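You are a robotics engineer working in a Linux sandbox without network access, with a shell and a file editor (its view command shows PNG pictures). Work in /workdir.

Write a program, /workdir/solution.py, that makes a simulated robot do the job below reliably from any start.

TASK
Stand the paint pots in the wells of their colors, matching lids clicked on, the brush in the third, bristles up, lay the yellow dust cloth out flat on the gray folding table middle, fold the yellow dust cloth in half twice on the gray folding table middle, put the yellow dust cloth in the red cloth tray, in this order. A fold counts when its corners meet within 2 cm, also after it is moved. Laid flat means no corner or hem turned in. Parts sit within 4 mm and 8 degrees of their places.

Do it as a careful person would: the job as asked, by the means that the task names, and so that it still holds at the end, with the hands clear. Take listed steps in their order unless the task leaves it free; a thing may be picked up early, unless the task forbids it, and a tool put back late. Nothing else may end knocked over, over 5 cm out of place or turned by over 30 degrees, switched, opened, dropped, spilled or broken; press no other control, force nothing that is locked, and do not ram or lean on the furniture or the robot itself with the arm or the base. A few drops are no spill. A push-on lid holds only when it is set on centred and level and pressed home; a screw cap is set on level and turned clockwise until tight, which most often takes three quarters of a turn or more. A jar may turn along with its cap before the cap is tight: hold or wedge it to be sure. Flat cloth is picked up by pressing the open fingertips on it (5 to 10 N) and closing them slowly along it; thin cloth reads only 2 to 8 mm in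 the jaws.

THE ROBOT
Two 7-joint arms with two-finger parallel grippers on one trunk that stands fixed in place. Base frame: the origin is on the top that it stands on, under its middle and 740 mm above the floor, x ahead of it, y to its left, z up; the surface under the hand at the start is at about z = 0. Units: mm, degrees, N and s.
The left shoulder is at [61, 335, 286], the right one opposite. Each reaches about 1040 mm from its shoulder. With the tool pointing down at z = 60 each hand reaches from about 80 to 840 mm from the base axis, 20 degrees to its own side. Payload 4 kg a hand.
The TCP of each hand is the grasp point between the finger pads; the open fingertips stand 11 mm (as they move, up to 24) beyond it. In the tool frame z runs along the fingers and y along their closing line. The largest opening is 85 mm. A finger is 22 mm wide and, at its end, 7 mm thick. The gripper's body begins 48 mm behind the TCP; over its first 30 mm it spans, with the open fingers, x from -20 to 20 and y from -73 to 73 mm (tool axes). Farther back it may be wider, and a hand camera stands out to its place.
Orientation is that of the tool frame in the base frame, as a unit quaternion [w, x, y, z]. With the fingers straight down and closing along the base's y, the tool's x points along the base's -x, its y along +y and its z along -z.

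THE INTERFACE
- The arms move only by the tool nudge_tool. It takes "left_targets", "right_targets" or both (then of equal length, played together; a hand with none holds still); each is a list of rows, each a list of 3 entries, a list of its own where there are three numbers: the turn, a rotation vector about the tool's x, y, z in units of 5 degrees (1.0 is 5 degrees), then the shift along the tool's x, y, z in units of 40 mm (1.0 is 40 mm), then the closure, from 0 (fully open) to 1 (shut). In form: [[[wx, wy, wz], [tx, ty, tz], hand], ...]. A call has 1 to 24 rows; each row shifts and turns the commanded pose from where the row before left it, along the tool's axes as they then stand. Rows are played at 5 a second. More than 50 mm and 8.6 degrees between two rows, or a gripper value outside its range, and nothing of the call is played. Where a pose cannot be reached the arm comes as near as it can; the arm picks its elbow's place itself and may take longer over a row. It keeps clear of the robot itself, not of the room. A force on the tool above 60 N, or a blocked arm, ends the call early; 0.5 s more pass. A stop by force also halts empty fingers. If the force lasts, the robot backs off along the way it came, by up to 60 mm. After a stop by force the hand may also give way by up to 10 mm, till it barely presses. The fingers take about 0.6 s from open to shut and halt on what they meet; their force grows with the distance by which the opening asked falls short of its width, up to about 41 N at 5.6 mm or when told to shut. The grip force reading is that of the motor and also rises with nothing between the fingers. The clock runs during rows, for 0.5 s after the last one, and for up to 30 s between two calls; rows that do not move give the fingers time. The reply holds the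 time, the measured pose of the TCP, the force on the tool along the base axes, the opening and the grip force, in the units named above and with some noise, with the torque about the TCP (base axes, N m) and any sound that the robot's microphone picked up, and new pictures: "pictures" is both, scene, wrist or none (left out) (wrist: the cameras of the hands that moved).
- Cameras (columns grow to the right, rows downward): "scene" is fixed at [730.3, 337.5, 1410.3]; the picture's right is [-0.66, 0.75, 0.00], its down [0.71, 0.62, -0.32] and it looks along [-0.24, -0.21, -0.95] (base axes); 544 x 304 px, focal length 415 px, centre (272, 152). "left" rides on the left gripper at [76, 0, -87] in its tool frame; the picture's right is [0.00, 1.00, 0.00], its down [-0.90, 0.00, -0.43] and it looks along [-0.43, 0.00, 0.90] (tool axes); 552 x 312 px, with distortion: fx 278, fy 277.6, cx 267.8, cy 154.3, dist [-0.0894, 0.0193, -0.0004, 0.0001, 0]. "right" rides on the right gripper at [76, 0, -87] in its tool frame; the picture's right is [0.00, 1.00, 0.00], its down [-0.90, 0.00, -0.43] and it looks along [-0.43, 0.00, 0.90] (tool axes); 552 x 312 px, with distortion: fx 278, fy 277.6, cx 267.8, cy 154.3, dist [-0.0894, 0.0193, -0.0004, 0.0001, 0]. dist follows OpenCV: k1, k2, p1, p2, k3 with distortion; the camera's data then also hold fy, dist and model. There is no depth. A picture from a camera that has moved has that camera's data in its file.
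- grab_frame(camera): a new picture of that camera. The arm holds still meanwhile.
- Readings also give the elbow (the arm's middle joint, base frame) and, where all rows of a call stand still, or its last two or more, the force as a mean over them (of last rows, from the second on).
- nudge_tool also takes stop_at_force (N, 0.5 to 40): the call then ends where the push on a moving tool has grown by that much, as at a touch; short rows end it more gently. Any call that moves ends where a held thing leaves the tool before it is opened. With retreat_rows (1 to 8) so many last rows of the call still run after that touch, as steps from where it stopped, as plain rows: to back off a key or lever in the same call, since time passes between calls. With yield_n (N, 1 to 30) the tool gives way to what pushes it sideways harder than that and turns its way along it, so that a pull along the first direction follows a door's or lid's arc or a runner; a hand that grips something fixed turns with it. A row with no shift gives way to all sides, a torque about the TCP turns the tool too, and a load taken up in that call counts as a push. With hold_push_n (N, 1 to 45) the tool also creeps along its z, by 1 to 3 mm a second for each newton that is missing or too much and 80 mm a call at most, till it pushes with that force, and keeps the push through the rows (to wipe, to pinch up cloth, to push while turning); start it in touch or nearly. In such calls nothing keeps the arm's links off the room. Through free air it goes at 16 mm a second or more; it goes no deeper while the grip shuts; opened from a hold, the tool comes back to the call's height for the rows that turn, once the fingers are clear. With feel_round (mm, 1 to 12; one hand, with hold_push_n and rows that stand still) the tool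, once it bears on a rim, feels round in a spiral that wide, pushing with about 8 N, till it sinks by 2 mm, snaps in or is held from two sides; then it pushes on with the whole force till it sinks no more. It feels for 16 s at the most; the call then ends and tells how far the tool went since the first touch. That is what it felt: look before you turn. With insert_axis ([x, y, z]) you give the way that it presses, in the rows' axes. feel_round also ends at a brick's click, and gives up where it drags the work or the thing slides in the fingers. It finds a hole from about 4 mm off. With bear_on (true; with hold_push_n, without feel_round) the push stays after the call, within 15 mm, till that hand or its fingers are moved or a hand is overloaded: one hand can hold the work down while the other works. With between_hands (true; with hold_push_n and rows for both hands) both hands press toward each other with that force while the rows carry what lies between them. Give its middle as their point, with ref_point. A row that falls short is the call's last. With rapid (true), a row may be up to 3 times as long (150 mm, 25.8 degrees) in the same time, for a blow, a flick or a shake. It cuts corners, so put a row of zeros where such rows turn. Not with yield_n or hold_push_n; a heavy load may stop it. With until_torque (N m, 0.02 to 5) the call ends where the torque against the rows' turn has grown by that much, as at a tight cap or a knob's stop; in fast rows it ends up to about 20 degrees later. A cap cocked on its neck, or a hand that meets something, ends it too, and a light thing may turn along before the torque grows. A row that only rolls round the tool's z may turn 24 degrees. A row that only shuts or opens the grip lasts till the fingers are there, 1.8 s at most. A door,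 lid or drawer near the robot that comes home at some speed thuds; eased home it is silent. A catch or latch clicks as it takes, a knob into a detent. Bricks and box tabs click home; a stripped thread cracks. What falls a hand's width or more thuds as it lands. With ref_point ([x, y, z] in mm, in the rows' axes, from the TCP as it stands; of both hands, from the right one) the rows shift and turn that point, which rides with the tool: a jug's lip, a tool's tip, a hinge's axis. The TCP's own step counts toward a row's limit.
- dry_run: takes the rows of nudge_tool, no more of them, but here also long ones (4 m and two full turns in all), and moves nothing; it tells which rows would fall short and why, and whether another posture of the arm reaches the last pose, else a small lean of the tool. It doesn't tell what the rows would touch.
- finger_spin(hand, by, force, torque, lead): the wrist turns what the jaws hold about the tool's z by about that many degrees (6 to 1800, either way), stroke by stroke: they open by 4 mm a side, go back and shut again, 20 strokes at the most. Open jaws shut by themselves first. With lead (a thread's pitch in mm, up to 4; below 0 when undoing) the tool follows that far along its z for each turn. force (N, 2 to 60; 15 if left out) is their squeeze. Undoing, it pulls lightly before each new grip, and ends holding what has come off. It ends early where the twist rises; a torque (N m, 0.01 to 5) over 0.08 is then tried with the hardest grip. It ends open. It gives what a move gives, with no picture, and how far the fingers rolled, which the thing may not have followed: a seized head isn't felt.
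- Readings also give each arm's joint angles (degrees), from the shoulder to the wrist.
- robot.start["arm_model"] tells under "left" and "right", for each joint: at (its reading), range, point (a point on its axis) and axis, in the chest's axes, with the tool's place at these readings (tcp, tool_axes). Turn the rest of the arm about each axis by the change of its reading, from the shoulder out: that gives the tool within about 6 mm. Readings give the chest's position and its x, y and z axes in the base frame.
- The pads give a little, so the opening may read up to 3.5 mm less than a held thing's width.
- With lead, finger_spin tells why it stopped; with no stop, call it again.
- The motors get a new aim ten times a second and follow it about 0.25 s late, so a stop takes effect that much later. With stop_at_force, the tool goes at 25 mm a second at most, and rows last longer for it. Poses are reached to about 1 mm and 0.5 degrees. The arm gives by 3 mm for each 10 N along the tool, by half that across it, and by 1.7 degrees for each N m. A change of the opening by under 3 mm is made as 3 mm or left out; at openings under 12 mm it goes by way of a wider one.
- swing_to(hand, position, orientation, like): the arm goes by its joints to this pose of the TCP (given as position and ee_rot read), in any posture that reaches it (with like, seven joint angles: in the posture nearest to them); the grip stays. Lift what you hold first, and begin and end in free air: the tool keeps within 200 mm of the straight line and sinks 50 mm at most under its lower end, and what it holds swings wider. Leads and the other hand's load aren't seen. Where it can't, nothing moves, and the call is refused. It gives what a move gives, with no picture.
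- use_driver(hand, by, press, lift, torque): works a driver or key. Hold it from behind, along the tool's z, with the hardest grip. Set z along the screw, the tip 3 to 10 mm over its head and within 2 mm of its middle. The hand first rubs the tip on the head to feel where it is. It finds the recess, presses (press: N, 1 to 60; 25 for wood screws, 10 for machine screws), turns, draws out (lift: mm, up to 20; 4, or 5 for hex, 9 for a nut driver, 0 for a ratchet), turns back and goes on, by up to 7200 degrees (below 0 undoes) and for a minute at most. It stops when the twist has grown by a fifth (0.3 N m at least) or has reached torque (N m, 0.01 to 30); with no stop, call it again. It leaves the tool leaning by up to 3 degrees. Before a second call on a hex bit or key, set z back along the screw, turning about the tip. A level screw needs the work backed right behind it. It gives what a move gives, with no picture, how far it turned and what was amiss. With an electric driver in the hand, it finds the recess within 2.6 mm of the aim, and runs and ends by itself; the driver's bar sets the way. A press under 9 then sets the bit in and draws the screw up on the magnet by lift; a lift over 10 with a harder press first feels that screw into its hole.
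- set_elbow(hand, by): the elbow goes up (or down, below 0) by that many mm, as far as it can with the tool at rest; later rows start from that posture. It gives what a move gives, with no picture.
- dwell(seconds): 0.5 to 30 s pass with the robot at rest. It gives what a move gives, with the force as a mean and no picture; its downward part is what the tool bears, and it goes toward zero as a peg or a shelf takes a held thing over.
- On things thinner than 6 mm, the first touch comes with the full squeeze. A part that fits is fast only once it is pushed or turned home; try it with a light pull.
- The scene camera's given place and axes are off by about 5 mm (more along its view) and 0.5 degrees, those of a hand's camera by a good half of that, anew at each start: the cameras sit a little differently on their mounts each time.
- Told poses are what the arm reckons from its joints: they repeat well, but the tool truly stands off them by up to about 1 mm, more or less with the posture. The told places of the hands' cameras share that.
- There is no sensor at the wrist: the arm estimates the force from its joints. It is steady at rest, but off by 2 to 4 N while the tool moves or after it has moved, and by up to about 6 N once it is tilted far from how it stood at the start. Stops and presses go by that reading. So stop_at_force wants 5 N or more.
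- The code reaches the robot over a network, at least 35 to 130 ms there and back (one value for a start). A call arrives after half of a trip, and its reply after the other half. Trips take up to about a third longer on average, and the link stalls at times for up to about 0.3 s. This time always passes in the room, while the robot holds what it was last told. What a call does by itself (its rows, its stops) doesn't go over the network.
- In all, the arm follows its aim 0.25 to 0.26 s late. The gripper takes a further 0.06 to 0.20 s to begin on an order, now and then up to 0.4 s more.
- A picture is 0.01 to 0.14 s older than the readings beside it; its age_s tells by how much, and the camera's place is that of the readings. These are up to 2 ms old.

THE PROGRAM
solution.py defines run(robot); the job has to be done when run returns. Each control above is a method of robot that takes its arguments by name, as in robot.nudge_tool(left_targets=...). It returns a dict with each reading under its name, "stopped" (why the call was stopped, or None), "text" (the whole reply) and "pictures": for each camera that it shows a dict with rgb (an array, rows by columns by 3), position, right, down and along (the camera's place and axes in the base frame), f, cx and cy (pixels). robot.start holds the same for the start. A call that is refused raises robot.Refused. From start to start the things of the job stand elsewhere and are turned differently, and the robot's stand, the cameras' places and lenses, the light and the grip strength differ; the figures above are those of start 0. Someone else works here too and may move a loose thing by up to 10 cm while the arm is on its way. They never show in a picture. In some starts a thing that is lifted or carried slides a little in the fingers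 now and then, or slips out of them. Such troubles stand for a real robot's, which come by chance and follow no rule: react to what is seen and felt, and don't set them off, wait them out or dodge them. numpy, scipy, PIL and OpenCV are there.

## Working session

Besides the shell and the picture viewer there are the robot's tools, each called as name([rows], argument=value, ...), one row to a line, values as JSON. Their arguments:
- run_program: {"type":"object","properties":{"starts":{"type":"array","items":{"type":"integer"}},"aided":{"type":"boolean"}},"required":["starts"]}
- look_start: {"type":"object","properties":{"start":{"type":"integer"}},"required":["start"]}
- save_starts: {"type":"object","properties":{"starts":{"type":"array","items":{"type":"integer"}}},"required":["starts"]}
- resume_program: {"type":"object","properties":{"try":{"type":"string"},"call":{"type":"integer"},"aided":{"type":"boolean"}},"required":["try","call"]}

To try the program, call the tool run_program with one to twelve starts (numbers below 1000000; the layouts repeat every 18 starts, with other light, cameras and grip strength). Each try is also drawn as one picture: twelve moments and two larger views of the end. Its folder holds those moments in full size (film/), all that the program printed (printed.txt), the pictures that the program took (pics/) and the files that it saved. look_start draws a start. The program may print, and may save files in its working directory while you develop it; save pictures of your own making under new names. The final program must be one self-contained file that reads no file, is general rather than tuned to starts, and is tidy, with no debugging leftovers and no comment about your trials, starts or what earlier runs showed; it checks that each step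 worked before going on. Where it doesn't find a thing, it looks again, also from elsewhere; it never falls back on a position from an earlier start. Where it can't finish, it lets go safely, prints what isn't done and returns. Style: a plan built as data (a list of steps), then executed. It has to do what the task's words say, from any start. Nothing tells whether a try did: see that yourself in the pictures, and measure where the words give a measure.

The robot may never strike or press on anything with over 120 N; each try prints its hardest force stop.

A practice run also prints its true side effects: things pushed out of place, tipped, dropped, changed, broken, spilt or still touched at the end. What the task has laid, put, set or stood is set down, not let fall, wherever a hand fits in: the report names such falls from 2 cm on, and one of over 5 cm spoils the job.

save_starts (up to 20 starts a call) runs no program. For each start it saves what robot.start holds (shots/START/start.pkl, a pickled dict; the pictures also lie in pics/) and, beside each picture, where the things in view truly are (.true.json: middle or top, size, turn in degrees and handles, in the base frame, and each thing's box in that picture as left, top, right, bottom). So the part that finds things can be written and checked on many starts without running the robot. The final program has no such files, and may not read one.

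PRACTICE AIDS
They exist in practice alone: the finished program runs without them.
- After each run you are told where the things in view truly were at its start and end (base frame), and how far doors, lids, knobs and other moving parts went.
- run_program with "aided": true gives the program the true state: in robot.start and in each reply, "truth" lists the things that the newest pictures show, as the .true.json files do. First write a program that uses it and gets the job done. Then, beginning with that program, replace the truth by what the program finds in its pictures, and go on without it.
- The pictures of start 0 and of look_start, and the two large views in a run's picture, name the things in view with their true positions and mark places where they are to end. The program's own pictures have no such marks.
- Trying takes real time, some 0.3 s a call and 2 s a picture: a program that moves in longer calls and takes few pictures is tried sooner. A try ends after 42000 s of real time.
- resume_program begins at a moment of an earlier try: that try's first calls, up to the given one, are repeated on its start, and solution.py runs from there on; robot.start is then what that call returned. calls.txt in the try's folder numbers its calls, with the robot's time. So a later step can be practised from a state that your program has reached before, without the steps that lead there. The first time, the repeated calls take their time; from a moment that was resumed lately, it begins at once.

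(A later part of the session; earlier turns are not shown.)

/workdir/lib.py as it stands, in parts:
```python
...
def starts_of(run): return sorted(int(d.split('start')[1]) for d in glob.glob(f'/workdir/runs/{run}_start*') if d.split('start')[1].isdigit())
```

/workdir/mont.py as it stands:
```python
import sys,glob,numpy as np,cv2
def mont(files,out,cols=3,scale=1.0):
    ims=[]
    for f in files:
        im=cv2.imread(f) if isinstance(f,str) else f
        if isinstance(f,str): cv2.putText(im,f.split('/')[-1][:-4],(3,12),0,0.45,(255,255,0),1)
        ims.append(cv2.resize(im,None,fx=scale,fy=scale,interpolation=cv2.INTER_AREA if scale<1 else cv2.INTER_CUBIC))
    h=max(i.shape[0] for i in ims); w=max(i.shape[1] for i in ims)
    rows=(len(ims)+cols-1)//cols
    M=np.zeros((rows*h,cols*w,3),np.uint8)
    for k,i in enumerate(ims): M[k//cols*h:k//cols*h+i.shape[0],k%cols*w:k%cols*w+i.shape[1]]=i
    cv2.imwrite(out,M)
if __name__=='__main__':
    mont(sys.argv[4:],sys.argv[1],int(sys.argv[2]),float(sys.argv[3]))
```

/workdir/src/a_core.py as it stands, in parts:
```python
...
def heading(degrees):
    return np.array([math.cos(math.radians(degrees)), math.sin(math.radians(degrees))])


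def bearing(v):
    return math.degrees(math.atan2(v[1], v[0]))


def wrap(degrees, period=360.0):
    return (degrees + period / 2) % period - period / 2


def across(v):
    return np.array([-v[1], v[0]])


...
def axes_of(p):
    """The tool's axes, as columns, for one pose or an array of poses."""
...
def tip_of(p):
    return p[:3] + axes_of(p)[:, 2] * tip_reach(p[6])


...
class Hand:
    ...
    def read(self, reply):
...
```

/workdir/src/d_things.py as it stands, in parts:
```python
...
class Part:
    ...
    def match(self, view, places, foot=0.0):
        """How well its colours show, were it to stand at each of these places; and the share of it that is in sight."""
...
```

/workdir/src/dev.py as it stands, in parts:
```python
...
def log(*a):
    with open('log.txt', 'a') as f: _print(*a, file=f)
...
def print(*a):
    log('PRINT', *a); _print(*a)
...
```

View /workdir/v/a.png

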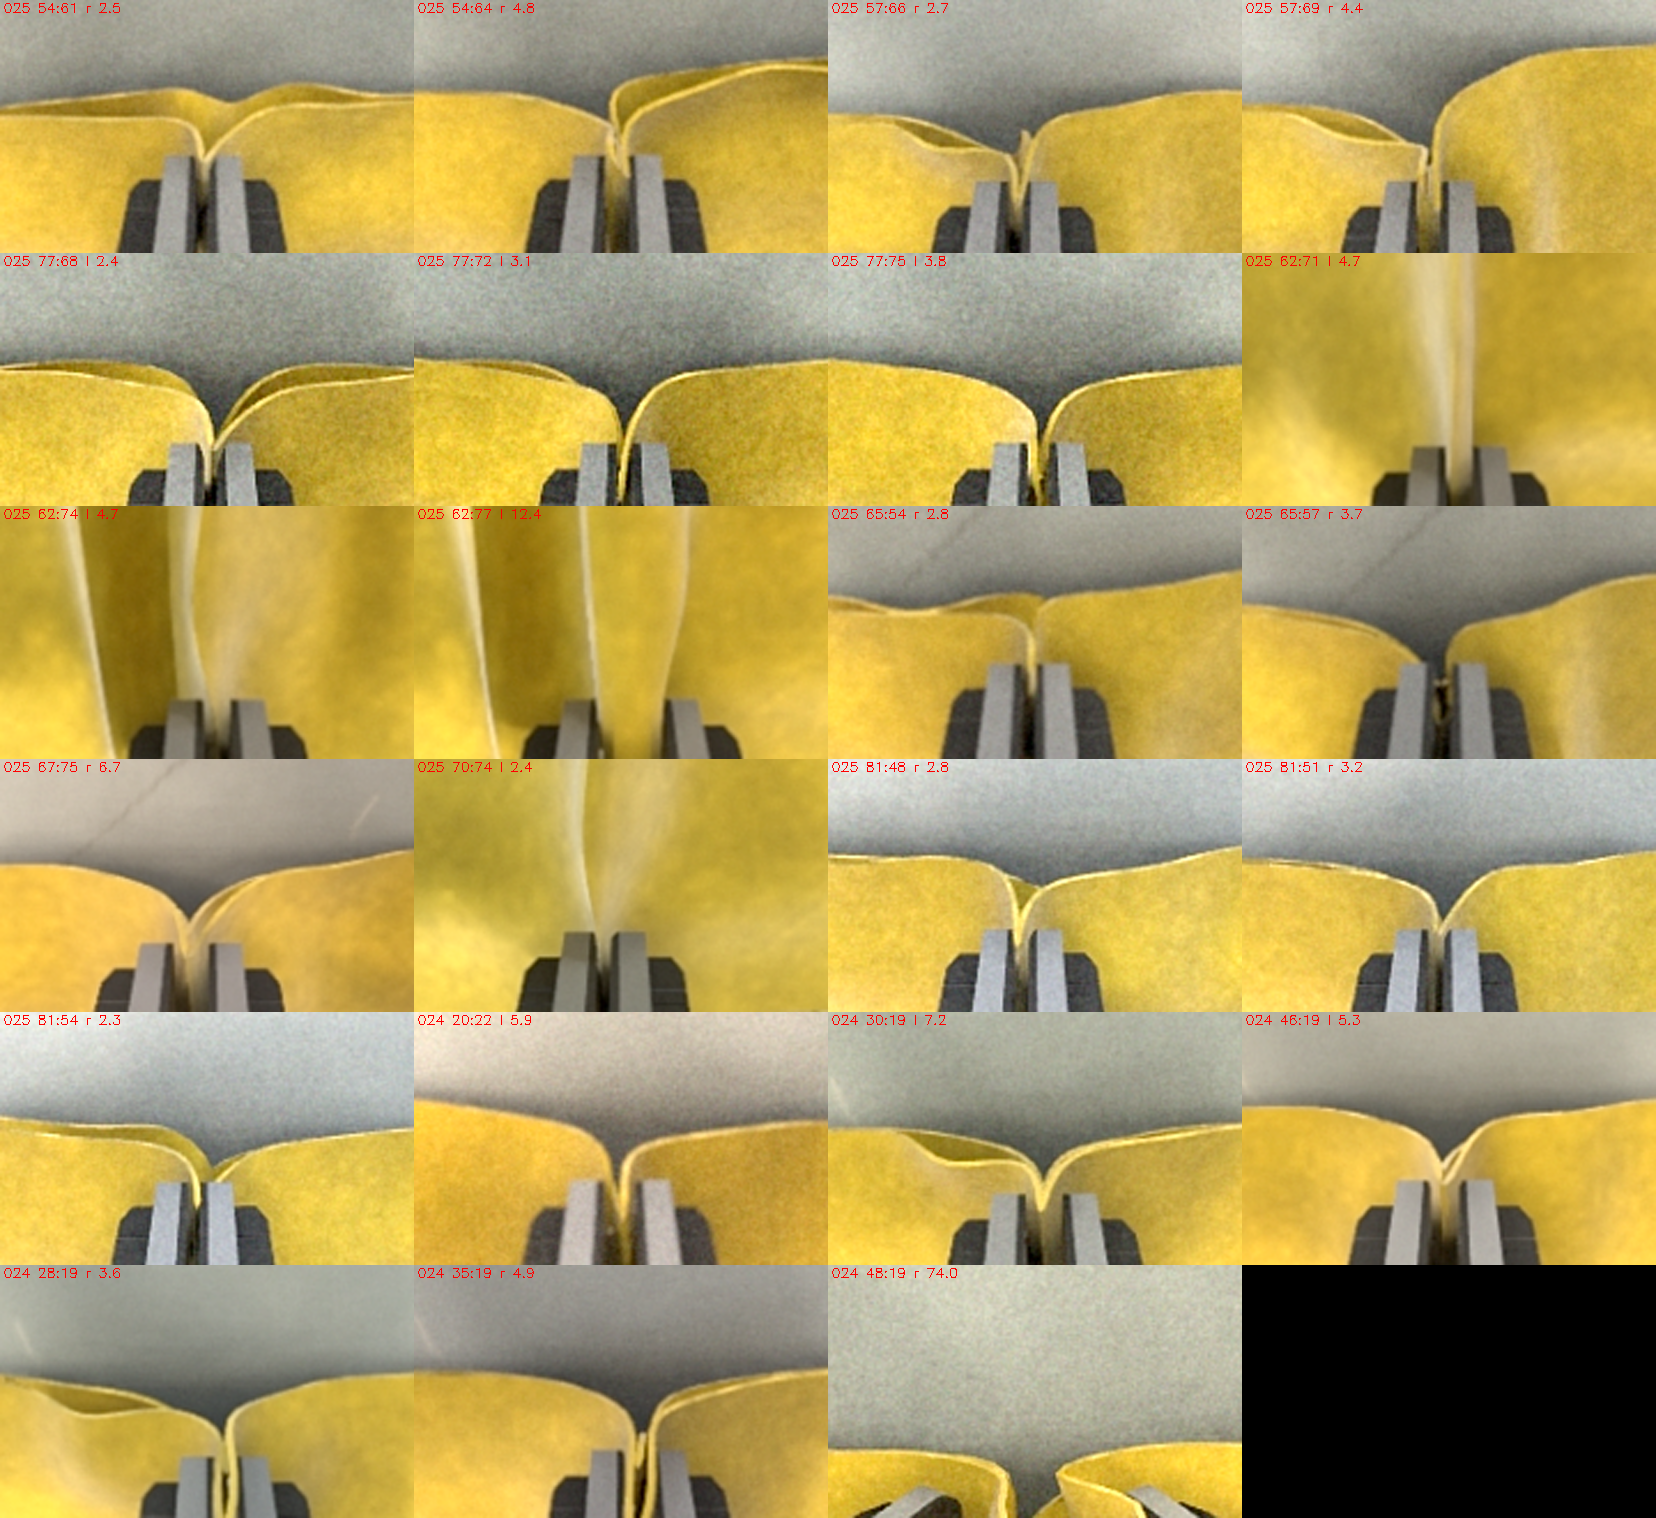

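```bash
cd /workdir; cat > t_read.py <<'EOF'
import sys,re,glob
for run in sys.argv[1:]:
  for f in sorted(glob.glob(f'runs/{run}_start*/log.txt')):
    L=open(f).read().split('\n')
    for i,l in enumerate(L):
        if re.search(r'slide_jaws<(pinch|gather)',l) and re.search(r"push_n': (1[2-9]|2\d)",l):
            out=[]; j=i
            while j<len(L) and len(out)<5 and not re.search('put_back|see|let_go',L[j]):
                if L[j].startswith('[') and L[j+2].startswith('     ') and L[j+2][5] in 'lr':
                    r=[L[j+k].split('|') for k in (1,2)]
                    out.append(L[j].split()[1].replace('play_out<_outed<','')[:7]+' '+' '.join(f"{x[0].split()[7]}(z{float(x[0].split()[3]):.0f} F{float(x[2].split()[3]):.0f})" for x in r))
                j+=1
            print(f.split('/')[1],' > '.join(out))
EOF
python3 t_read.py 025 024 | cut -c1-220; sed -n 1,254p src/a_core.py | sed -n 150,254p
```

```text
025_start54 slide_j 6.5(z27 F17) 3.2(z26 F18) > rise_to 2.5(z45 F-0) 3.2(z50 F1) > rise_to 2.5(z28 F2) 3.2(z27 F-0)
025_start54 slide_j 9.1(z27 F18) 5.5(z26 F18) > rise_to 4.8(z45 F0) 4.8(z47 F1) > rise_to 4.8(z33 F9) 4.8(z29 F2)
025_start54 slide_j 7.6(z26 F18) 3.2(z26 F16) > rise_to 6.5(z46 F0) 3.2(z48 F1) > rise_to 6.5(z28 F1) 3.2(z28 F0)
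025_start57 slide_j 6.3(z27 F17) 3.1(z26 F18) > rise_to 2.7(z49 F1) 3.1(z48 F1) > rise_to 2.7(z30 F7) 3.1(z28 F2)
025_start57 slide_j 8.8(z28 F18) 6.7(z26 F19) > rise_to 4.4(z49 F-0) 6.3(z47 F1) > rise_to 4.4(z30 F4) 6.3(z29 F1)
025_start62 slide_j 4.7(z27 F20) 4.3(z27 F18) > rise_to 4.7(z48 F-0) 3.7(z45 F1) > rise_to 4.7(z28 F2) 3.7(z28 F4)
025_start62 slide_j 5.3(z28 F18) 4.3(z27 F20) > rise_to 4.7(z48 F-3) 4.0(z45 F0) > rise_to 4.7(z28 F4) 4.0(z27 F5)
025_start62 slide_j 12.4(z27 F18) 4.3(z27 F18) > rise_to 12.4(z48 F-0) 4.0(z45 F-0) > rise_to 12.4(z28 F2) 4.0(z28 F3)
025_start65 slide_j 2.8(z27 F18) 6.5(z26 F17) > rise_to 2.8(z46 F-1) 3.1(z47 F-2) > rise_to 2.8(z29 F1) 3.1(z28 F1)
025_start65 slide_j 6.5(z27 F18) 5.9(z25 F17) > rise_to 3.7(z46 F-0) 3.1(z48 F-1) > rise_to 3.7(z28 F-0) 3.1(z28 F2)
025_start65 slide_j 5.6(z27 F18) 6.8(z26 F19) > rise_to 4.7(z46 F-2) 5.9(z49 F-2) > rise_to 4.7(z29 F1) 5.9(z26 F-0)
025_start67 slide_j 6.7(z27 F18) 2.4(z26 F20) > rise_to 6.7(z49 F1) 2.4(z47 F0) > rise_to 6.7(z28 F2) 2.4(z28 F1)
025_start69 slide_j 7.4(z28 F20) 3.5(z27 F21) > rise_to 2.7(z46 F-1) 3.5(z50 F-0) > rise_to 2.7(z30 F6) 3.5(z28 F1)
025_start69 slide_j 7.4(z27 F18) 3.5(z27 F19) > rise_to 3.9(z46 F-1) 3.5(z48 F0) > hang 3.9(z179 F-0) 3.5(z177 F0) > glide 3.9(z143 F1) 3.5(z147 F-1) > glide 3.5(z36 F1) 3.5(z37 F-2)
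025_start70 slide_j 7.2(z28 F19) 7.2(z27 F20) > rise_to 2.4(z47 F-2) 3.6(z44 F-0) > rise_to 2.4(z29 F0) 3.6(z28 F2)
025_start77 slide_j 6.6(z27 F17) 6.3(z26 F17) > rise_to 2.4(z48 F0) 3.5(z47 F1) > rise_to 2.4(z28 F4) 3.5(z28 F0)
025_start77 slide_j 7.7(z27 F18) 8.8(z26 F20) > rise_to 3.1(z48 F-0) 3.8(z47 F1) > rise_to 3.1(z29 F2) 3.8(z28 F1)
025_start77 slide_j 3.8(z26 F15) 4.9(z26 F16) > rise_to 3.8(z48 F-2) 4.5(z47 F0) > rise_to 3.8(z29 F1) 4.5(z28 F2)
025_start81 slide_j 4.4(z27 F18) 4.4(z26 F17) > rise_to 2.8(z47 F-2) 3.9(z47 F2) > rise_to 2.8(z28 F1) 3.9(z28 F2)
025_start81 slide_j 3.7(z26 F19) 4.4(z26 F16) > rise_to 3.2(z46 F-3) 3.9(z48 F2) > rise_to 3.2(z28 F-0) 3.9(z27 F1)
025_start81 slide_j 2.3(z27 F18) 5.3(z26 F20) > rise_to 2.3(z46 F-1) 3.9(z49 F-1) > rise_to 2.3(z28 F1) 3.9(z28 F2)
024_start20 slide_j 7.0(z28 F18) 3.9(z26 F19) > pinch 5.9(z50 F-1) 3.9(z42 F-0) > hang 5.9(z177 F1) 3.9(z178 F2) > glide 3.9(z146 F-1) 3.5(z147 F3) > glide 3.9(z35 F-1) 3.5(z37 F2)
024_start28 slide_j 7.3(z27 F14) 5.3(z26 F15) > pinch 3.6(z47 F-2) 4.8(z47 F-1) > hang 3.6(z163 F-1) 4.8(z163 F-1) > glide 3.6(z131 F1) 4.8(z132 F3) > glide 3.6(z38 F2) 4.8(z37 F6)
024_start30 slide_j 7.5(z26 F24) 8.1(z26 F19) > pinch 7.2(z47 F1) 3.5(z43 F-0) > hang 7.2(z179 F-1) 3.5(z178 F0) > glide 4.9(z146 F1) 3.5(z148 F2) > glide 4.9(z37 F1) 3.5(z37 F2)
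024_start35 slide_j 4.9(z27 F14) 7.2(z26 F12) > pinch 4.9(z48 F-1) 6.8(z48 F-1) > hang 4.9(z162 F1) 7.2(z162 F1) > glide 4.9(z131 F0) 6.8(z131 F0) > glide 4.9(z37 F1) 6.8(z37 F0)
024_start46 slide_j 5.3(z27 F20) 7.2(z26 F19) > pinch 5.3(z48 F-0) 6.0(z43 F-1) > hang 5.3(z178 F1) 6.0(z178 F-1) > glide 4.8(z146 F1) 5.5(z147 F1) > glide 4.8(z36 F2) 5.5(z37 F1)
024_start48 slide_j 88.0(z-12 F22) 88.0(z-14 F23) > pinch 74.0(z9 F6) 76.8(z7 F8)
        return rot @ self.tcp + shift, rot @ self.tool, points, axes

    def follow(self, q, poses, rounds=3):
        """The postures that the least joint motion reaches, their joints' points, and the misses in mm."""
        goal, q = axes_of(poses), q.copy()
        for left in range(rounds, -1, -1):
            tcp, tool, points, axes = self.forward(q)
            twist = np.cross(tool, goal, axis=1).sum(2) / 2
            miss = np.c_[poses[:, :3] - tcp, 200 * twist]
            size = np.linalg.norm(miss, axis=1)
            if not left or size.max() < 1:
                return q, points, size
            jac = np.concatenate([np.cross(axes, tcp[:, None] - points), 200 * axes], 2)
            miss *= np.minimum(1, 120 / np.maximum(size, 1e-6))[:, None]
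            q += (jac @ np.linalg.solve(jac.transpose(0, 2, 1) @ jac + 60 * np.eye(6), miss[..., None]))[..., 0]

    def upright(self, poses):
        """The postures with the elbow up that reach these poses."""
        z = axes_of(poses)[:, :, 2]
        arm = poses[:, :3] - WRIST_TO_TCP * z - self.shoulder
        span = np.clip(np.linalg.norm(arm, axis=1), abs(self.upper - self.fore) + 1, self.upper + self.fore - 1)
        azimuth = np.arctan2(arm[:, 1], arm[:, 0])
        lift = np.arctan2(np.hypot(arm[:, 0], arm[:, 1]), arm[:, 2]) - np.arccos(
            (self.upper ** 2 + span ** 2 - self.fore ** 2) / (2 * self.upper * span))
        bend = np.arccos((span ** 2 - self.upper ** 2 - self.fore ** 2) / (2 * self.upper * self.fore))
        pitch = np.arctan2(z[:, 0] * np.cos(azimuth) + z[:, 1] * np.sin(azimuth), z[:, 2]) % (2 * np.pi)
        roll = -self.sign * (np.radians(poses[:, 3]) - azimuth)
        q = np.c_[-self.sign * azimuth, lift, 0 * lift, bend, 0 * lift, pitch - lift - bend, roll]
        return self.follow(q, poses, 12)[0]


class Hand:
    """One arm: its model, its newest readings and the pose that it was last told."""

    def __init__(self, side, start):
        self.side = side
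        self.sign = 1 if side == "left" else -1
        self.model = Kinematics(start["arm_model"][side], np.array(start["chest position"]), start["chest axes"],
                                self.sign)
        self.read(start)
        self.aim = moved(self.pose, opening=FULL_OPEN)

    def read(self, reply):
        def get(name):
            return np.array(reply[f"{self.side}_{name}"], float)

        w, x, y, z = get("ee_rot")
        self.joints = np.radians(get("joint angles"))
        self.force = get("wrist_force")
        self.opening = float(get("gripper_width"))
        rolled = self.joints.copy()
        rolled[[4, 6]] = 0
        axes = self.model.forward(rolled[None])[3][0]
        yaw = wrap(bearing(axes[5]) - 90) - self.sign * math.degrees(
            self.joints[6] + self.joints[4] * math.cos(self.joints[5]))
        self.pose = pose_of(get("position"), Rotation.from_quat([x, y, z, w]).as_matrix(), yaw, self.opening)

    def outward(self, xy):
        """The heading from the shoulder to this place: the middle of the wrist's range there."""
        return bearing(np.asarray(xy)[:2] - self.model.shoulder[:2])

    def yaws(self, xy, yaw, period=180.0):
        """The headings, whole periods from this one, that lie in the wrist's range at this place."""
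        middle = self.outward(xy)
        first = middle + wrap(yaw - middle, period)
        count = int(180 / period) + 1
        return [first + k * period for k in range(-count, count + 1) if abs(first + k * period - middle) < 165]


class Path:
    """Rows for one hand or both, gathered before they are played."""

    def __init__(self, *hands):
        self.hands = hands
        self.rows = {hand: [hand.aim] for hand in hands}

    def ends(self):
        return [self.rows[hand][-1] for hand in self.hands]

    def to(self, *goals, speed=220.0, rows=1):
        """Straight on to one pose for each hand, at most at this speed in mm/s."""
        count = max([rows] + [math.ceil(rows_between(a, b, speed / 5) - 1e-6) for a, b in zip(self.ends(), goals)])
        for hand, start, goal in zip(self.hands, self.ends(), goals):
            self.rows[hand] += [start + (goal - start) * i / count for i in range(1, count + 1)]
        return self

    def through(self, keys, speed=220.0):
        """On through a list of poses for each hand, without halting at them."""
        keys = np.array([np.vstack([start, way]) for start, way in zip(self.ends(), keys)])
        legs = [max(rows_between(a, b, speed / 5) for a, b in zip(keys[:, i], keys[:, i + 1])) + 1e-6
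                for i in range(keys.shape[1] - 1)]
        marks = np.r_[0, np.cumsum(legs)]
        times = np.linspace(0, marks[-1], math.ceil(marks[-1]) + 1)[1:]
        for hand, way in zip(self.hands, keys):
            self.rows[hand] += list(np.array([np.interp(times, marks, column) for column in way.T]).T)
        return self

    def up(self, dz, **how):
        return self.to(*[moved(p, dz=dz) for p in self.ends()], **how)

    def grip(self, opening, rows=1):
        return self.to(*[moved(p, opening=opening) for p in self.ends()], rows=rows)

    def wait(self, rows):
        return self.to(*self.ends(), rows=rows)
```

```bash
cd /workdir; cat src/b_plan.py
```

```text
# ---------------------------------------------------------------- rehearsing a motion

FORBIDDEN = 100.0               # the cost from which a way is not gone
SAFE_HEIGHT = 130.0             # fingertips this high pass over all that stands on the table
SWING_HEIGHT = 180.0            # and from this height they do so in a swing, which may sink

# Balls that cover the hand, in the tool's axes: x, y when shut, y gained for each mm of opening, z, radius.
FINGER_BALLS = np.array([(x, s * y, s * 0.5, z, r) for s in (-1, 1) for x, y, z, r in (
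    (-6, 3, -5, 5), (6, 3, -5, 5), (-5, 5, -18, 7), (5, 5, -18, 7), (0, 9, -32, 11), (0, 16, -48, 15))])
PALM_BALLS = np.array([(0, -41, -0.14, -68, 22), (0, 41, 0.14, -68, 22), (0, 0, 0, -75, 28), (0, 0, 0, -115, 44),
                       (0, 0, 0, -160, 46), (0, 0, 0, -210, 46), (0, 0, 0, -260, 48), (0, 0, 0, -310, 54),
                       (78, 0, 0, -97, 33), (45, 0, 0, -120, 30)])
HAND_BALLS = np.vstack([FINGER_BALLS, PALM_BALLS])
COLUMN_HEIGHTS = np.arange(30.0, 300, 50)
BALL_RADII = np.r_[HAND_BALLS[:, 4], [48.0] * 4, [54.0] * 6, [52.0] * len(COLUMN_HEIGHTS)]
OUTER = slice(0, len(HAND_BALLS))
COARSE = np.r_[4, 10, len(FINGER_BALLS):len(BALL_RADII)]
COARSE_RADII = BALL_RADII[COARSE] + np.r_[18, 18, [0] * (len(COARSE) - 2)]
# The robot's own middle: its foot, the plate on it, the mast and the head.
TRUNK_BALLS = np.array([(0, 0, 15, 54), (45, 0, 98, 36), (0, 0, 98, 40), (-50, 0, 98, 40), (-100, 0, 98, 45)]
                       + [(-0.27 * z, 0, 100 + z, 32) for z in range(40, 800, 45)] + [(-220, 0, 950, 130)], float)


def hand_balls(poses):
    opening = poses[..., 6, None]
    z = HAND_BALLS[:, 3] + (np.arange(len(HAND_BALLS)) < len(FINGER_BALLS)) * tip_reach(opening)
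    local = np.stack([HAND_BALLS[:, 0] + 0 * z, HAND_BALLS[:, 1] + HAND_BALLS[:, 2] * opening, z], -1)
    return poses[..., None, :3] + local @ np.swapaxes(axes_of(poses), -1, -2)


def arm_balls(model, poses, points):
    shoulder, elbow, wrist = (points[..., i, None, :] for i in (1, 3, 5))
    column = np.c_[np.tile(model.foot[:2], (len(COLUMN_HEIGHTS), 1)), COLUMN_HEIGHTS]
    return np.concatenate([hand_balls(poses),
                           wrist + (elbow - wrist) * np.linspace(0.2, 0.8, 4)[:, None],
                           elbow + (shoulder - elbow) * np.linspace(0, 0.85, 6)[:, None],
                           np.broadcast_to(column, poses.shape[:-1] + column.shape)], -2)


def gap_between(a, a_radii, b, b_radii):
    """The least gap between two sets of balls, over all leading axes."""
    square = (a ** 2).sum(-1)[..., :, None] + (b ** 2).sum(-1)[..., None, :] - 2 * a @ np.swapaxes(b, -1, -2)
    return (np.sqrt(np.maximum(square, 0)) - a_radii[:, None] - b_radii).min((-1, -2))


def block(a, b, radius, height):
    """Something that stands on the table: a line in the plane, a radius round it, and its height."""
    return np.array([a[0], a[1], b[0], b[1], radius, height], float)


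def table_top(left_edge):
    return block((-1e4, left_edge - 1e5), (1e4, left_edge - 1e5), 1e5, 0)


def plan_gap(xy, blocks):
    """How far each point lies from each block's outline, seen from above."""
    start, line = blocks[:, :2], blocks[:, 2:4] - blocks[:, :2]
    offset = np.asarray(xy)[..., None, :2] - start
    along = np.clip((offset * line).sum(-1) / np.maximum((line ** 2).sum(-1), 1e-9), 0, 1)
    return np.linalg.norm(offset - along[..., None] * line, axis=-1) - blocks[:, 4]


def block_gap(balls, radii, blocks):
    if not len(blocks):
        return np.full(balls.shape[:-2], 1e3)
    blocks = np.array(blocks)
    side, above = plan_gap(balls, blocks), balls[..., 2, None] - blocks[:, 5]
    gap = np.hypot(np.maximum(side, 0), np.maximum(above, 0)) + np.minimum(np.maximum(side, above), 0)
    return (gap - radii[:, None]).min((-1, -2))


def squeeze(margin, hard, easy):
    """A cost that is nothing with an easy margin, 1 at the hard limit and forbidding beyond it."""
    short = np.maximum(easy - margin, 0) / (easy - hard)
    return np.where(margin < hard, FORBIDDEN * short, short ** 2)


LEANS = np.array([[(x, y) for y in range(-40, 41, 8)] for x in range(-32, 33, 8)], float)


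def lean_strains(hand, tips, leans):
    """How hard it comes to the arm to have its fingertips at each place with each of that place's leans."""
    angle = np.radians(np.linalg.norm(leans, axis=-1, keepdims=True))
    back = np.concatenate([-np.radians(leans) * np.sinc(angle / np.pi), np.cos(angle)], -1)
    arm = tips[:, None, None] + back * (WRIST_TO_TCP + 24) - hand.model.shoulder
    span, aside = np.linalg.norm(arm, axis=-1), np.linalg.norm(arm[..., :2], axis=-1)
    trunk = gap_between(tips[:, None, None, None] + back[..., None, :] * np.array([[110.0], [220.0], [330.0]]),
                        np.full(3, 52.0), TRUNK_BALLS[:9, :3], TRUNK_BALLS[:9, 3])
    return sum((np.maximum(short, 0) / scale) ** 2 for short, scale in (
        (280 - span, 14), (span - 695, 14), (190 - aside, 40), (35 - trunk, 12), (angle[..., 0] - 0.72, 0.03)))


def easy_leans(tips, wishes):
    """For each hand and place of its fingertips, a lean near the wished one that keeps the arm at ease.

    Hands that are near each other splay apart, and lean alike along the line between them."""
    first, last = (tips[hand][:, :2] for hand in (list(tips)[0], list(tips)[-1]))
    span = np.linalg.norm(last - first, axis=1)[:, None, None, None]
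    line = np.where(span > 1, (last - first)[:, None, None] / np.maximum(span, 1), [1.0, 0.0])
    grid = LEANS[..., :1] * line + LEANS[..., 1:] * line[..., ::-1] * [-1, 1]
    costs, splays = {}, {}
    for hand, side in zip(tips, (1, -1)):
        splays[hand] = line * side * np.clip((160 - span) / 6, 0, 12) * (span > 1)
        costs[hand] = lean_strains(hand, tips[hand], grid + splays[hand]) \
            + ((grid - wishes[:, None, None]) ** 2).sum(-1) / 15 ** 2
    shared = sum(cost.min(2, keepdims=True) for cost in costs.values())
    leans = {}
    for hand, cost in costs.items():
        cost = np.where(span[..., 0] < 200, cost - cost.min(2, keepdims=True) + shared, cost)
        weight = np.exp(-4 * (cost - cost.min((1, 2), keepdims=True)))[..., None]
        leans[hand] = (weight * grid).sum((1, 2)) / weight.sum((1, 2)) + splays[hand][:, 0, 0]
    return leans


class Rehearsal:
    """Ways that one hand might go, each a list of key poses, tried on the arm's model."""

    def __init__(self, hand, ways, blocks, from_here=False, steps=3, leaving=False):
        self.ways = np.array(ways)
        model = hand.model
        share = np.arange(1, steps + 1)[:, None] / steps
        legs = self.ways[:, :-1, None] + np.diff(self.ways, axis=1)[:, :, None] * share
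        poses = np.concatenate([self.ways[:, :1], legs.reshape(len(ways), -1, 7)], 1)
        q = np.tile(hand.joints, (len(ways), 1)) if from_here else model.upright(poses[:, 0])
        joints, points, misses = [], [], []
        poses = poses[:, int(leaving):]
        for i in range(poses.shape[1]):
            q, at, miss = model.follow(q, poses[:, i], 6)
            joints.append(q), points.append(at), misses.append(miss)
        self.joints = np.degrees(np.stack(joints, 1))
        balls = arm_balls(model, poses, np.stack(points, 1))
        self.balls = balls[:, :, COARSE]
        room = np.minimum(self.joints - model.limits[:, 0], model.limits[:, 1] - self.joints).min(1)
        own = len(BALL_RADII) - len(COLUMN_HEIGHTS) - 1
        self.parts = {
            "reach": squeeze(-np.max(misses, 0), -6.0, -2.0),
            "joints": squeeze(room, np.array([8, 8, 8, 2.5, 8, 3, 7]), np.array([40, 30, 60, 14, 50, 15, 35])).sum(1),
            "trunk": squeeze(gap_between(self.balls, COARSE_RADII, TRUNK_BALLS[:, :3], TRUNK_BALLS[:, 3]).min(1), 8, 35),
            "column": squeeze(gap_between(balls[:, :, OUTER], BALL_RADII[OUTER], balls[:, :, own:],
                                          BALL_RADII[own:]).min(1), 15, 45),
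            "things": 3 * squeeze(block_gap(balls[:, :, OUTER], BALL_RADII[OUTER], blocks[1:]).min(1), 1.5, 14),
            "table": squeeze(block_gap(balls[:, :, len(FINGER_BALLS):own], BALL_RADII[len(FINGER_BALLS):own],
                                       blocks[:1]).min(1), 6, 20)}
        self.cost = sum(self.parts.values())

    def clear_of(self, balls):
        return squeeze(gap_between(self.balls, COARSE_RADII, balls, COARSE_RADII).min(1), 10, 45)


class Body:
    """The robot's controls."""

    def __init__(self, robot):
        self.robot = robot
        self.left, self.right = self.hands = [Hand(side, robot.start) for side in ("left", "right")]
        self.reply = robot.start
        self.heard, self.row_reached = "", 0
        self.table = table_top(1e4)
        self.things = lambda: []

    def blocks(self):
        """The table's top and then all that stands on it."""
        return [self.table] + self.things()

    def other(self, hand):
        return self.right if hand is self.left else self.left

    def take(self, reply):
        self.reply = reply
        self.heard += reply["text"]
        for hand in self.hands:
            hand.read(reply)
        return reply["stopped"]

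    @staticmethod
    def row(a, b):
        axes = axes_of(a)
        spin = Rotation.from_matrix(axes.T @ axes_of(b)).as_rotvec(degrees=True) / 5
        return [spin.tolist(), (axes.T @ (b[:3] - a[:3]) / 40).tolist(), float(np.clip(1 - b[6] / FULL_OPEN, 0, 1))]

    def play(self, path, **options):
        """Plays a path; tells why it stopped early, or None."""
        count = len(path.rows[path.hands[0]]) - 1
        for first in range(0, count, 24):
            rows = {hand: path.rows[hand][first:first + 25] for hand in path.hands}
            targets = {hand.side + "_targets": [self.row(a, b) for a, b in zip(poses, poses[1:])]
                       for hand, poses in rows.items()}
            stopped = self.take(self.robot.nudge_tool(**targets, **options))
            for hand, poses in rows.items():
                hand.aim = poses[-1]
                if stopped or "hold_push_n" in options or rows_between(hand.aim, hand.pose, 1.6, 1.0) > 1:
                    down = axes_of(hand.pose)[:, 2]
                    load = -float(hand.force @ down)
                    hand.aim = moved(hand.pose, opening=hand.aim[6])
                    hand.aim[:3] += down * GIVE * (load if load > 4 and not stopped else 0)
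            if stopped:
                row = re.search(r"row (\d+)", stopped)
                self.row_reached = min(count, first + (int(row.group(1)) if row else 24))
                return stopped
        return None

    def play_out(self, path):
        """Plays a path to its end, also where the cloth leaves a hand on the way; tells whether it did leave."""
        stopped, left = self.play(path), False
        while stopped:
            if "left the tool" not in stopped:
                raise Trouble(f"the way is barred: {stopped}")
            rest = [path.rows[hand][self.row_reached:] for hand in path.hands]
            path, left = Path(*path.hands).through(rest, 130), True
            stopped = self.play(path)
        return left

    def rate(self, ways):
        """The cost of each way. Both hands go the ways of the same number together; a hand with none rests."""
        trials = [Rehearsal(hand, ways.get(hand, [[self.rest_pose(hand)]]), self.blocks()) for hand in self.hands]
        return trials[0].cost + trials[1].cost + 2 * trials[0].clear_of(trials[1].balls)

    def polish(self, ways, stiffness, rounds=5, count=36):
        """Searches at random for leans that make these ways easier; the fingertips keep their places.

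        For each key, the stiffness is the cost of ten degrees; the first key keeps its lean. Gives the cost and the ways."""
        random = np.random.default_rng(0)
        tips = {hand: np.array([np.r_[tip_of(p), p[3:]] for p in way]) for hand, way in ways.items()}
        places = np.linspace(0, 4, len(stiffness))[:, None]
        blend = np.maximum(0, 1 - abs(places - np.arange(1, 5)))
        blend[1:, 0] = np.maximum(blend[1:, 0], places[1:, 0] < 1)
        best, spread = np.zeros((len(ways), 4, 2)), 9.0
        for _ in range(rounds):
            shape = (count,) + best.shape
            draws = best + spread * (random.normal(size=shape) * 0.6 + random.normal(size=(count, 1, 4, 2)) * 0.7) \
                * (random.random((count, 1, 4, 1)) < 0.7)
            draws[0] = best
            offsets = np.zeros((count, len(ways), len(stiffness), 7))
            offsets[..., 4:6] = blend @ draws
            tried = {hand: by_tips(keys + offsets[:, i]) for i, (hand, keys) in enumerate(tips.items())}
            costs = self.rate(tried) + ((offsets / 10) ** 2).sum((1, 3)) @ stiffness
            i = np.argmin(costs)
            best, spread = draws[i], spread * (0.9 if costs[i] > FORBIDDEN else 0.6)
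        return float(costs[i]), {hand: keys[i] for hand, keys in tried.items()}

    def swing(self, hand, goal):
        """Goes by the joints to this pose, with the elbow up; tells what hindered it, or None."""
        if tip_of(hand.aim)[2] < SWING_HEIGHT - 10:
            self.play(Path(hand).up(SWING_HEIGHT - tip_of(hand.aim)[2]))
        x, y, z, w = Rotation.from_matrix(axes_of(goal)).as_quat()
        like = np.degrees(hand.model.upright(goal[None])[0])
        try:
            stopped = self.take(self.robot.swing_to(hand=hand.side, position=goal[:3].tolist(),
                                                    orientation=[w, x, y, z], like=like.tolist()))
        except self.robot.Refused as refusal:
            return str(refusal)
        hand.aim = moved(hand.pose, opening=hand.aim[6])
        return stopped

    def rest_pose(self, hand):
        return pose((410, 450) if hand is self.left else (420, -350), 260, 5, opening=hand.aim[6])

    def routes(self, hand, goal):
        """Ways of five keys from where the hand is to the goal: at once, early or late, over the top or by the side."""
        start, rest = hand.aim, self.rest_pose(hand)
        quarters = [start + (goal - start) * i / 4 for i in range(5)]
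        bow = np.outer([0, 0.8, 1, 0.8, 0], np.eye(7)[2] * 90)
        out = np.outer([0, 0.8, 1, 0.8, 0], np.r_[heading(hand.outward(quarters[2])) * 110, np.zeros(5)])
        rest[3] = quarters[2][3]
        ways = np.array([quarters, quarters + bow, quarters + out, quarters + out + bow,
                         [start, quarters[2], goal, goal, goal], [start, start, start, quarters[2], goal],
                         [start, rest, rest, rest, goal], [start, rest, goal, goal, goal]])
        lengths = [sum(rows_between(a, b) for a, b in zip(way, way[1:])) for way in ways]
        return ways, np.array(lengths) / 25 + [0, 0.1, 0.1, 0.2, 0.3, 0.3, 0.3, 0.3]

    def best_route(self, goals):
        """The best routes of the left and the right hand to their goals, and their cost."""
        routes = [self.routes(hand, goals[hand]) for hand in self.hands]
        trials = [Rehearsal(hand, ways, self.blocks(), True, leaving=True) for hand, (ways, _) in zip(self.hands, routes)]
        left, right = (trial.cost + (trial.joints[:, -1, 2] / 60) ** 2 + extra for trial, (_, extra) in zip(trials, routes))
        gaps = gap_between(trials[0].balls[:, None], COARSE_RADII, trials[1].balls[None], COARSE_RADII)
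        total = left[:, None] + right + 2 * squeeze(gaps[:, :, 1:].min(2), 8, 45)
        i, j = np.unravel_index(np.argmin(total), total.shape)
        return (routes[0][0][i], routes[1][0][j]), float(total[i, j])

    def route(self, goals):
        """The best routes to the goals, and their cost; a hand with no goal gives way if it must."""
        ways, cost = self.best_route({hand: goals.get(hand, hand.aim) for hand in self.hands})
        if len(goals) == 1 and cost > 2:
            aside = self.best_route({hand: goals.get(hand, self.rest_pose(hand)) for hand in self.hands})
            ways, cost = min((ways, cost), (aside[0], aside[1] + 0.5), key=lambda choice: choice[1])
        return ways, cost

    def go(self, ways):
        moving = {hand: way for hand, way in zip(self.hands, ways) if np.ptp(way, axis=0).max() > 1e-6}
        return self.play(Path(*moving).through(moving.values())) if moving else None

    def draw_near(self, goals):
        """Goes a part of the way and sets the elbows right there, since they drift on long ways; tells whether it could."""
        for shares in ((1, 0.7), (0.7, 1), (0.7, 0.7), (1, 0), (0, 1), (0.4, 0.4)):
            ways, cost = self.best_route({hand: hand.aim + (goals.get(hand, hand.aim) - hand.aim) * share
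                                          for hand, share in zip(self.hands, shares)})
            if cost < 8:
                stopped = self.go(ways)
                self.raise_elbows(self.hands, 6)
                return not stopped
        return False

    def travel(self, goals):
        """Takes the hands through free air to these poses."""
        low = [hand for hand in goals if tip_of(hand.aim)[2] < SAFE_HEIGHT - 25 and apart(hand.aim, goals[hand]) > 40]
        if low:
            self.play(Path(*low).to(*[moved(hand.aim, dz=SAFE_HEIGHT - tip_of(hand.aim)[2]) for hand in low]))
        self.raise_elbows(goals, 45)
        ways, cost = self.route(goals)
        if cost >= FORBIDDEN and self.draw_near(goals):
            ways, cost = self.route(goals)
        stopped = self.go(ways) if cost < FORBIDDEN else self.swing_round(goals)
        if not stopped and not self.arrived(goals):
            stopped = self.swing_round(goals) or (None if self.arrived(goals) else "an arm fell short")
        if stopped:
            raise Trouble(f"the way is barred: {stopped}")

    def raise_elbows(self, hands, drift):
        """Brings back up the elbows that have drifted sideways by more than so many degrees."""
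        for hand in hands:
            if abs(math.degrees(hand.joints[2])) > drift:
                with contextlib.suppress(self.robot.Refused):
                    self.take(self.robot.set_elbow(hand=hand.side, by=150))

    def arrived(self, goals):
        """Whether the hands are at their goals, with the arms at ease."""
        self.raise_elbows(goals, 22)
        return all(rows_between(hand.pose, goal, 9, 5) < 1 and abs(math.degrees(hand.joints[2])) < 80
                   for hand, goal in goals.items())

    def swing_round(self, goals):
        """Reaches the goals by the joints and by way of the rest poses, where no straight route serves."""
        for hand in sorted(self.hands, key=lambda hand: -hand.sign * hand.aim[1]):
            if rows_between(hand.aim, self.rest_pose(hand)) > 0.5 or abs(math.degrees(hand.joints[2])) > 45:
                self.swing(hand, self.rest_pose(hand))
        ways, cost = self.best_route({hand: goals.get(hand, hand.aim) for hand in self.hands})
        if cost < FORBIDDEN:
            return self.go(ways)
        for hand, goal in goals.items():
            stopped = self.swing(hand, moved(goal, dz=max(0.0, SWING_HEIGHT - tip_of(goal)[2])))
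            if stopped:
                return stopped
        return self.play(Path(*goals).to(*goals.values()))
```

```bash
cd /workdir; python3 t_seq.py 025 215 1.3 5 57:37,42,47,51,55 77:42,46,51,56,61 62:44,49,54,59,64 78:37,42,47,52,61
```

```text
(no output)
```

View /workdir/v/a.png

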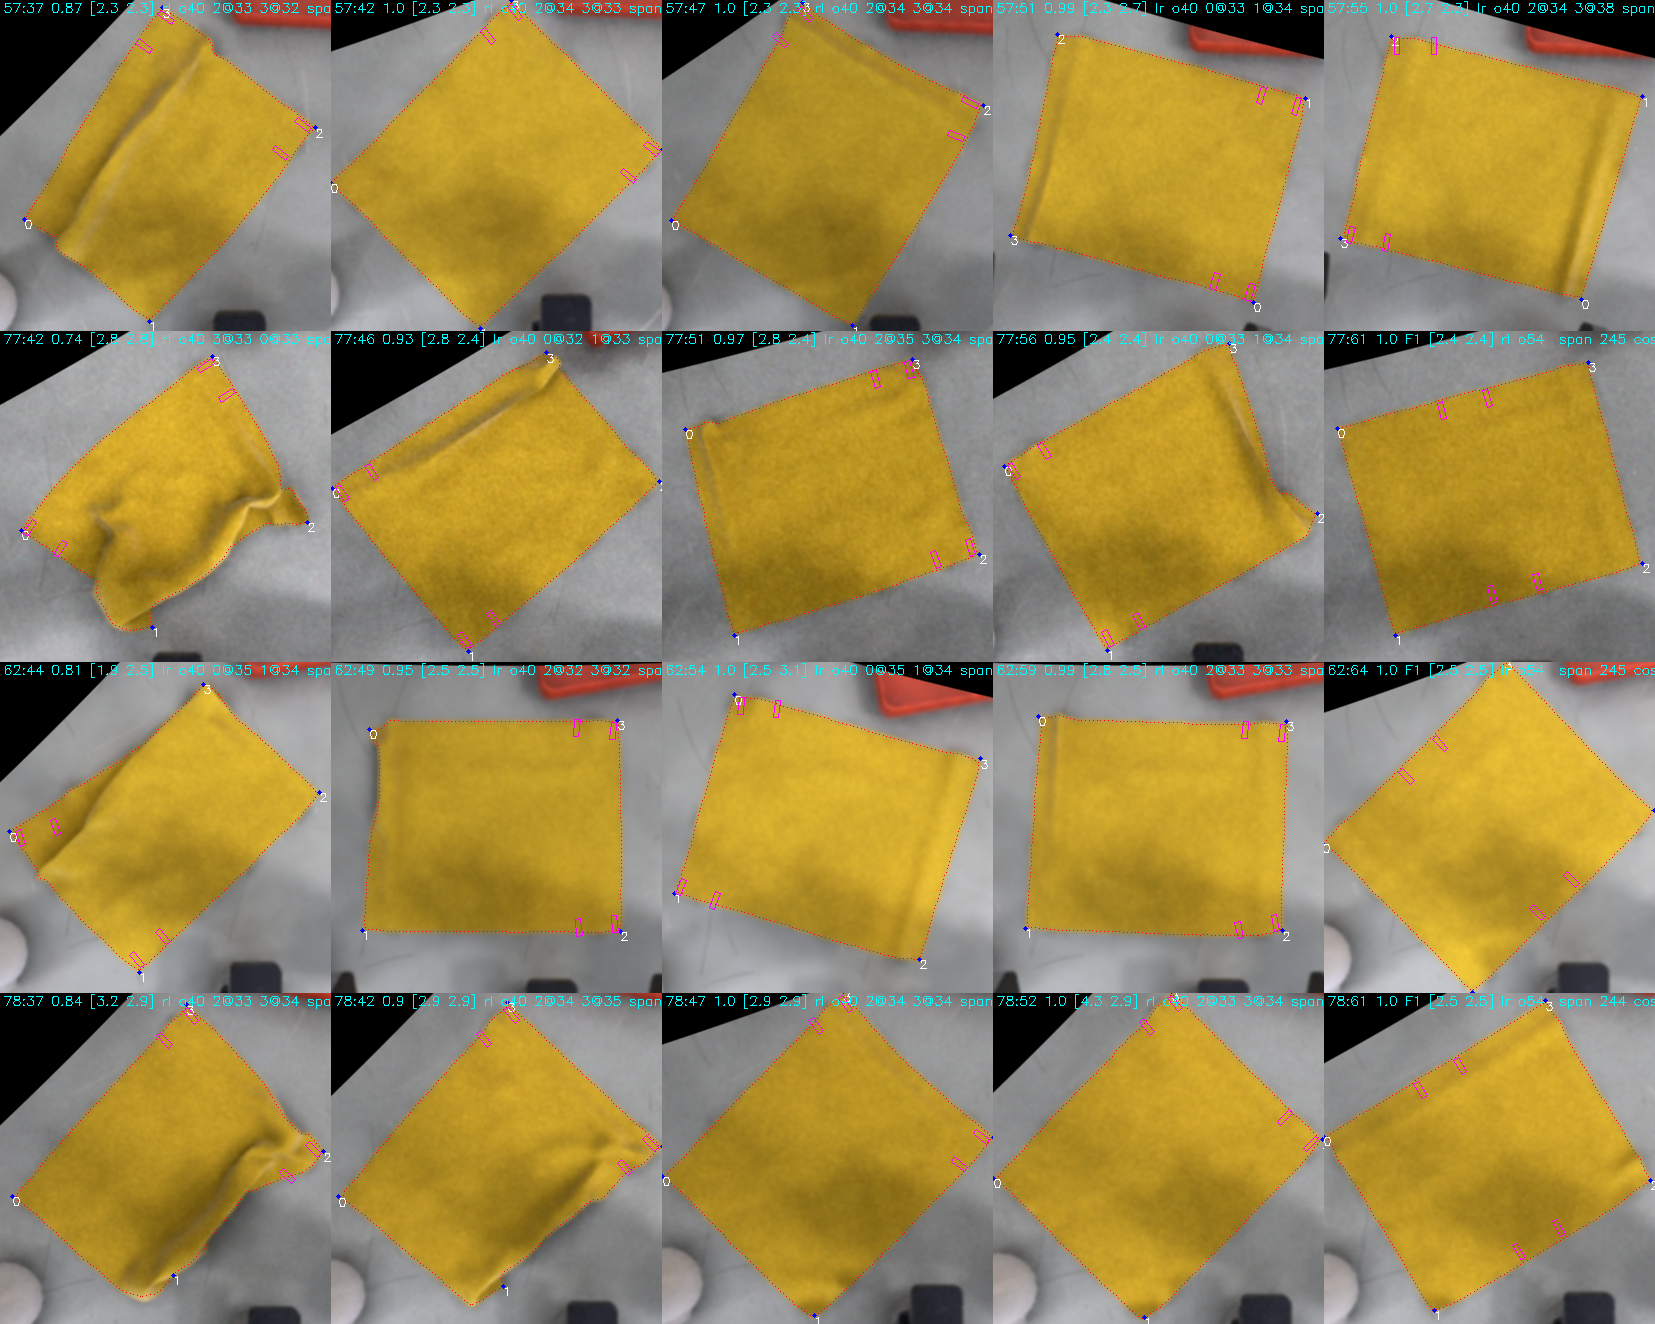

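```bash
cd /workdir; cat > t_stroke.py <<'EOF'
import sys,re
from lib import *
rows=[]
for run in sys.argv[1:]:
  for s in starts_of(run):
    L=open(f'runs/{run}_start{s}/log.txt').read().split('\n'); pin=None; prev=None
    for i,l in enumerate(L):
        m=re.match(r'EV \d+ pinch \[(.*?)\] (\w\w) o40 (\d)@(\d+) (\d)@(\d+) span (\d+).* c(-?\d+)',l)
        if m: pin=m
        if 'slide_jaws<set_down' in l and pin and L[i+2].startswith('     ') and L[i+2][5] in 'lr':
            P=[np.array(L[i+k].split('|')[0].split()[1:],float) for k in (1,2)]; F=[np.array(L[i+k].split('|')[2].split()[1:],float) for k in (1,2)]
            nxt=next((x for x in L[i:] if x.startswith('SHOT') and 'CLOTH' in x),None)
            if not nxt or max(int(pin[4]),int(pin[6]))>38 or pin[7] not in('243','304'): continue
            C=np.array(eval(re.search(r'CLOTH (\[\[.*\]\])',nxt)[1]),float); u=heading(float(pin[8])); a,b=int(pin[3]),int(pin[5])
            if (a-b)%2==0: continue
            for k,(c,o) in enumerate(((a,b),(b,a))):
                far=(c+(c-o))%4; want=336 if pin[7]=='243' else 275; ax=axes_of(P[k]); y=ax[:,1]*np.sign(ax[:2,1]@u)
                if C[far,2]<5: rows.append((run,s,pin[2][k],c,pin[7],round(want-np.linalg.norm(C[c]-C[far])),round(y[2]*44,1),round(wrap(bearing(y)-float(pin[8]))),round(P[k][4:6]@across(u)),round(tip_of(P[k])[2],1),round(F[k]@np.r_[u,0],1),round(F[k][2],1),round((tip_of(P[k])[:2]-C[c,:2])@u),round(abs((tip_of(P[k])[:2]-C[c,:2])@across(u))),pin[1].split()[k]))
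            pin=None
print('run start hand corner span deficit frontHigher yawErr sideLean tipz Fu Fz tip-corner(u) aside read')
for r in sorted(rows,key=lambda r:r[6]): print(*r)
EOF
python3 t_stroke.py 025 | awk '$5==243 || NR==1' | column -t | cut -c1-140
```

```text
bash: column: command not found
```

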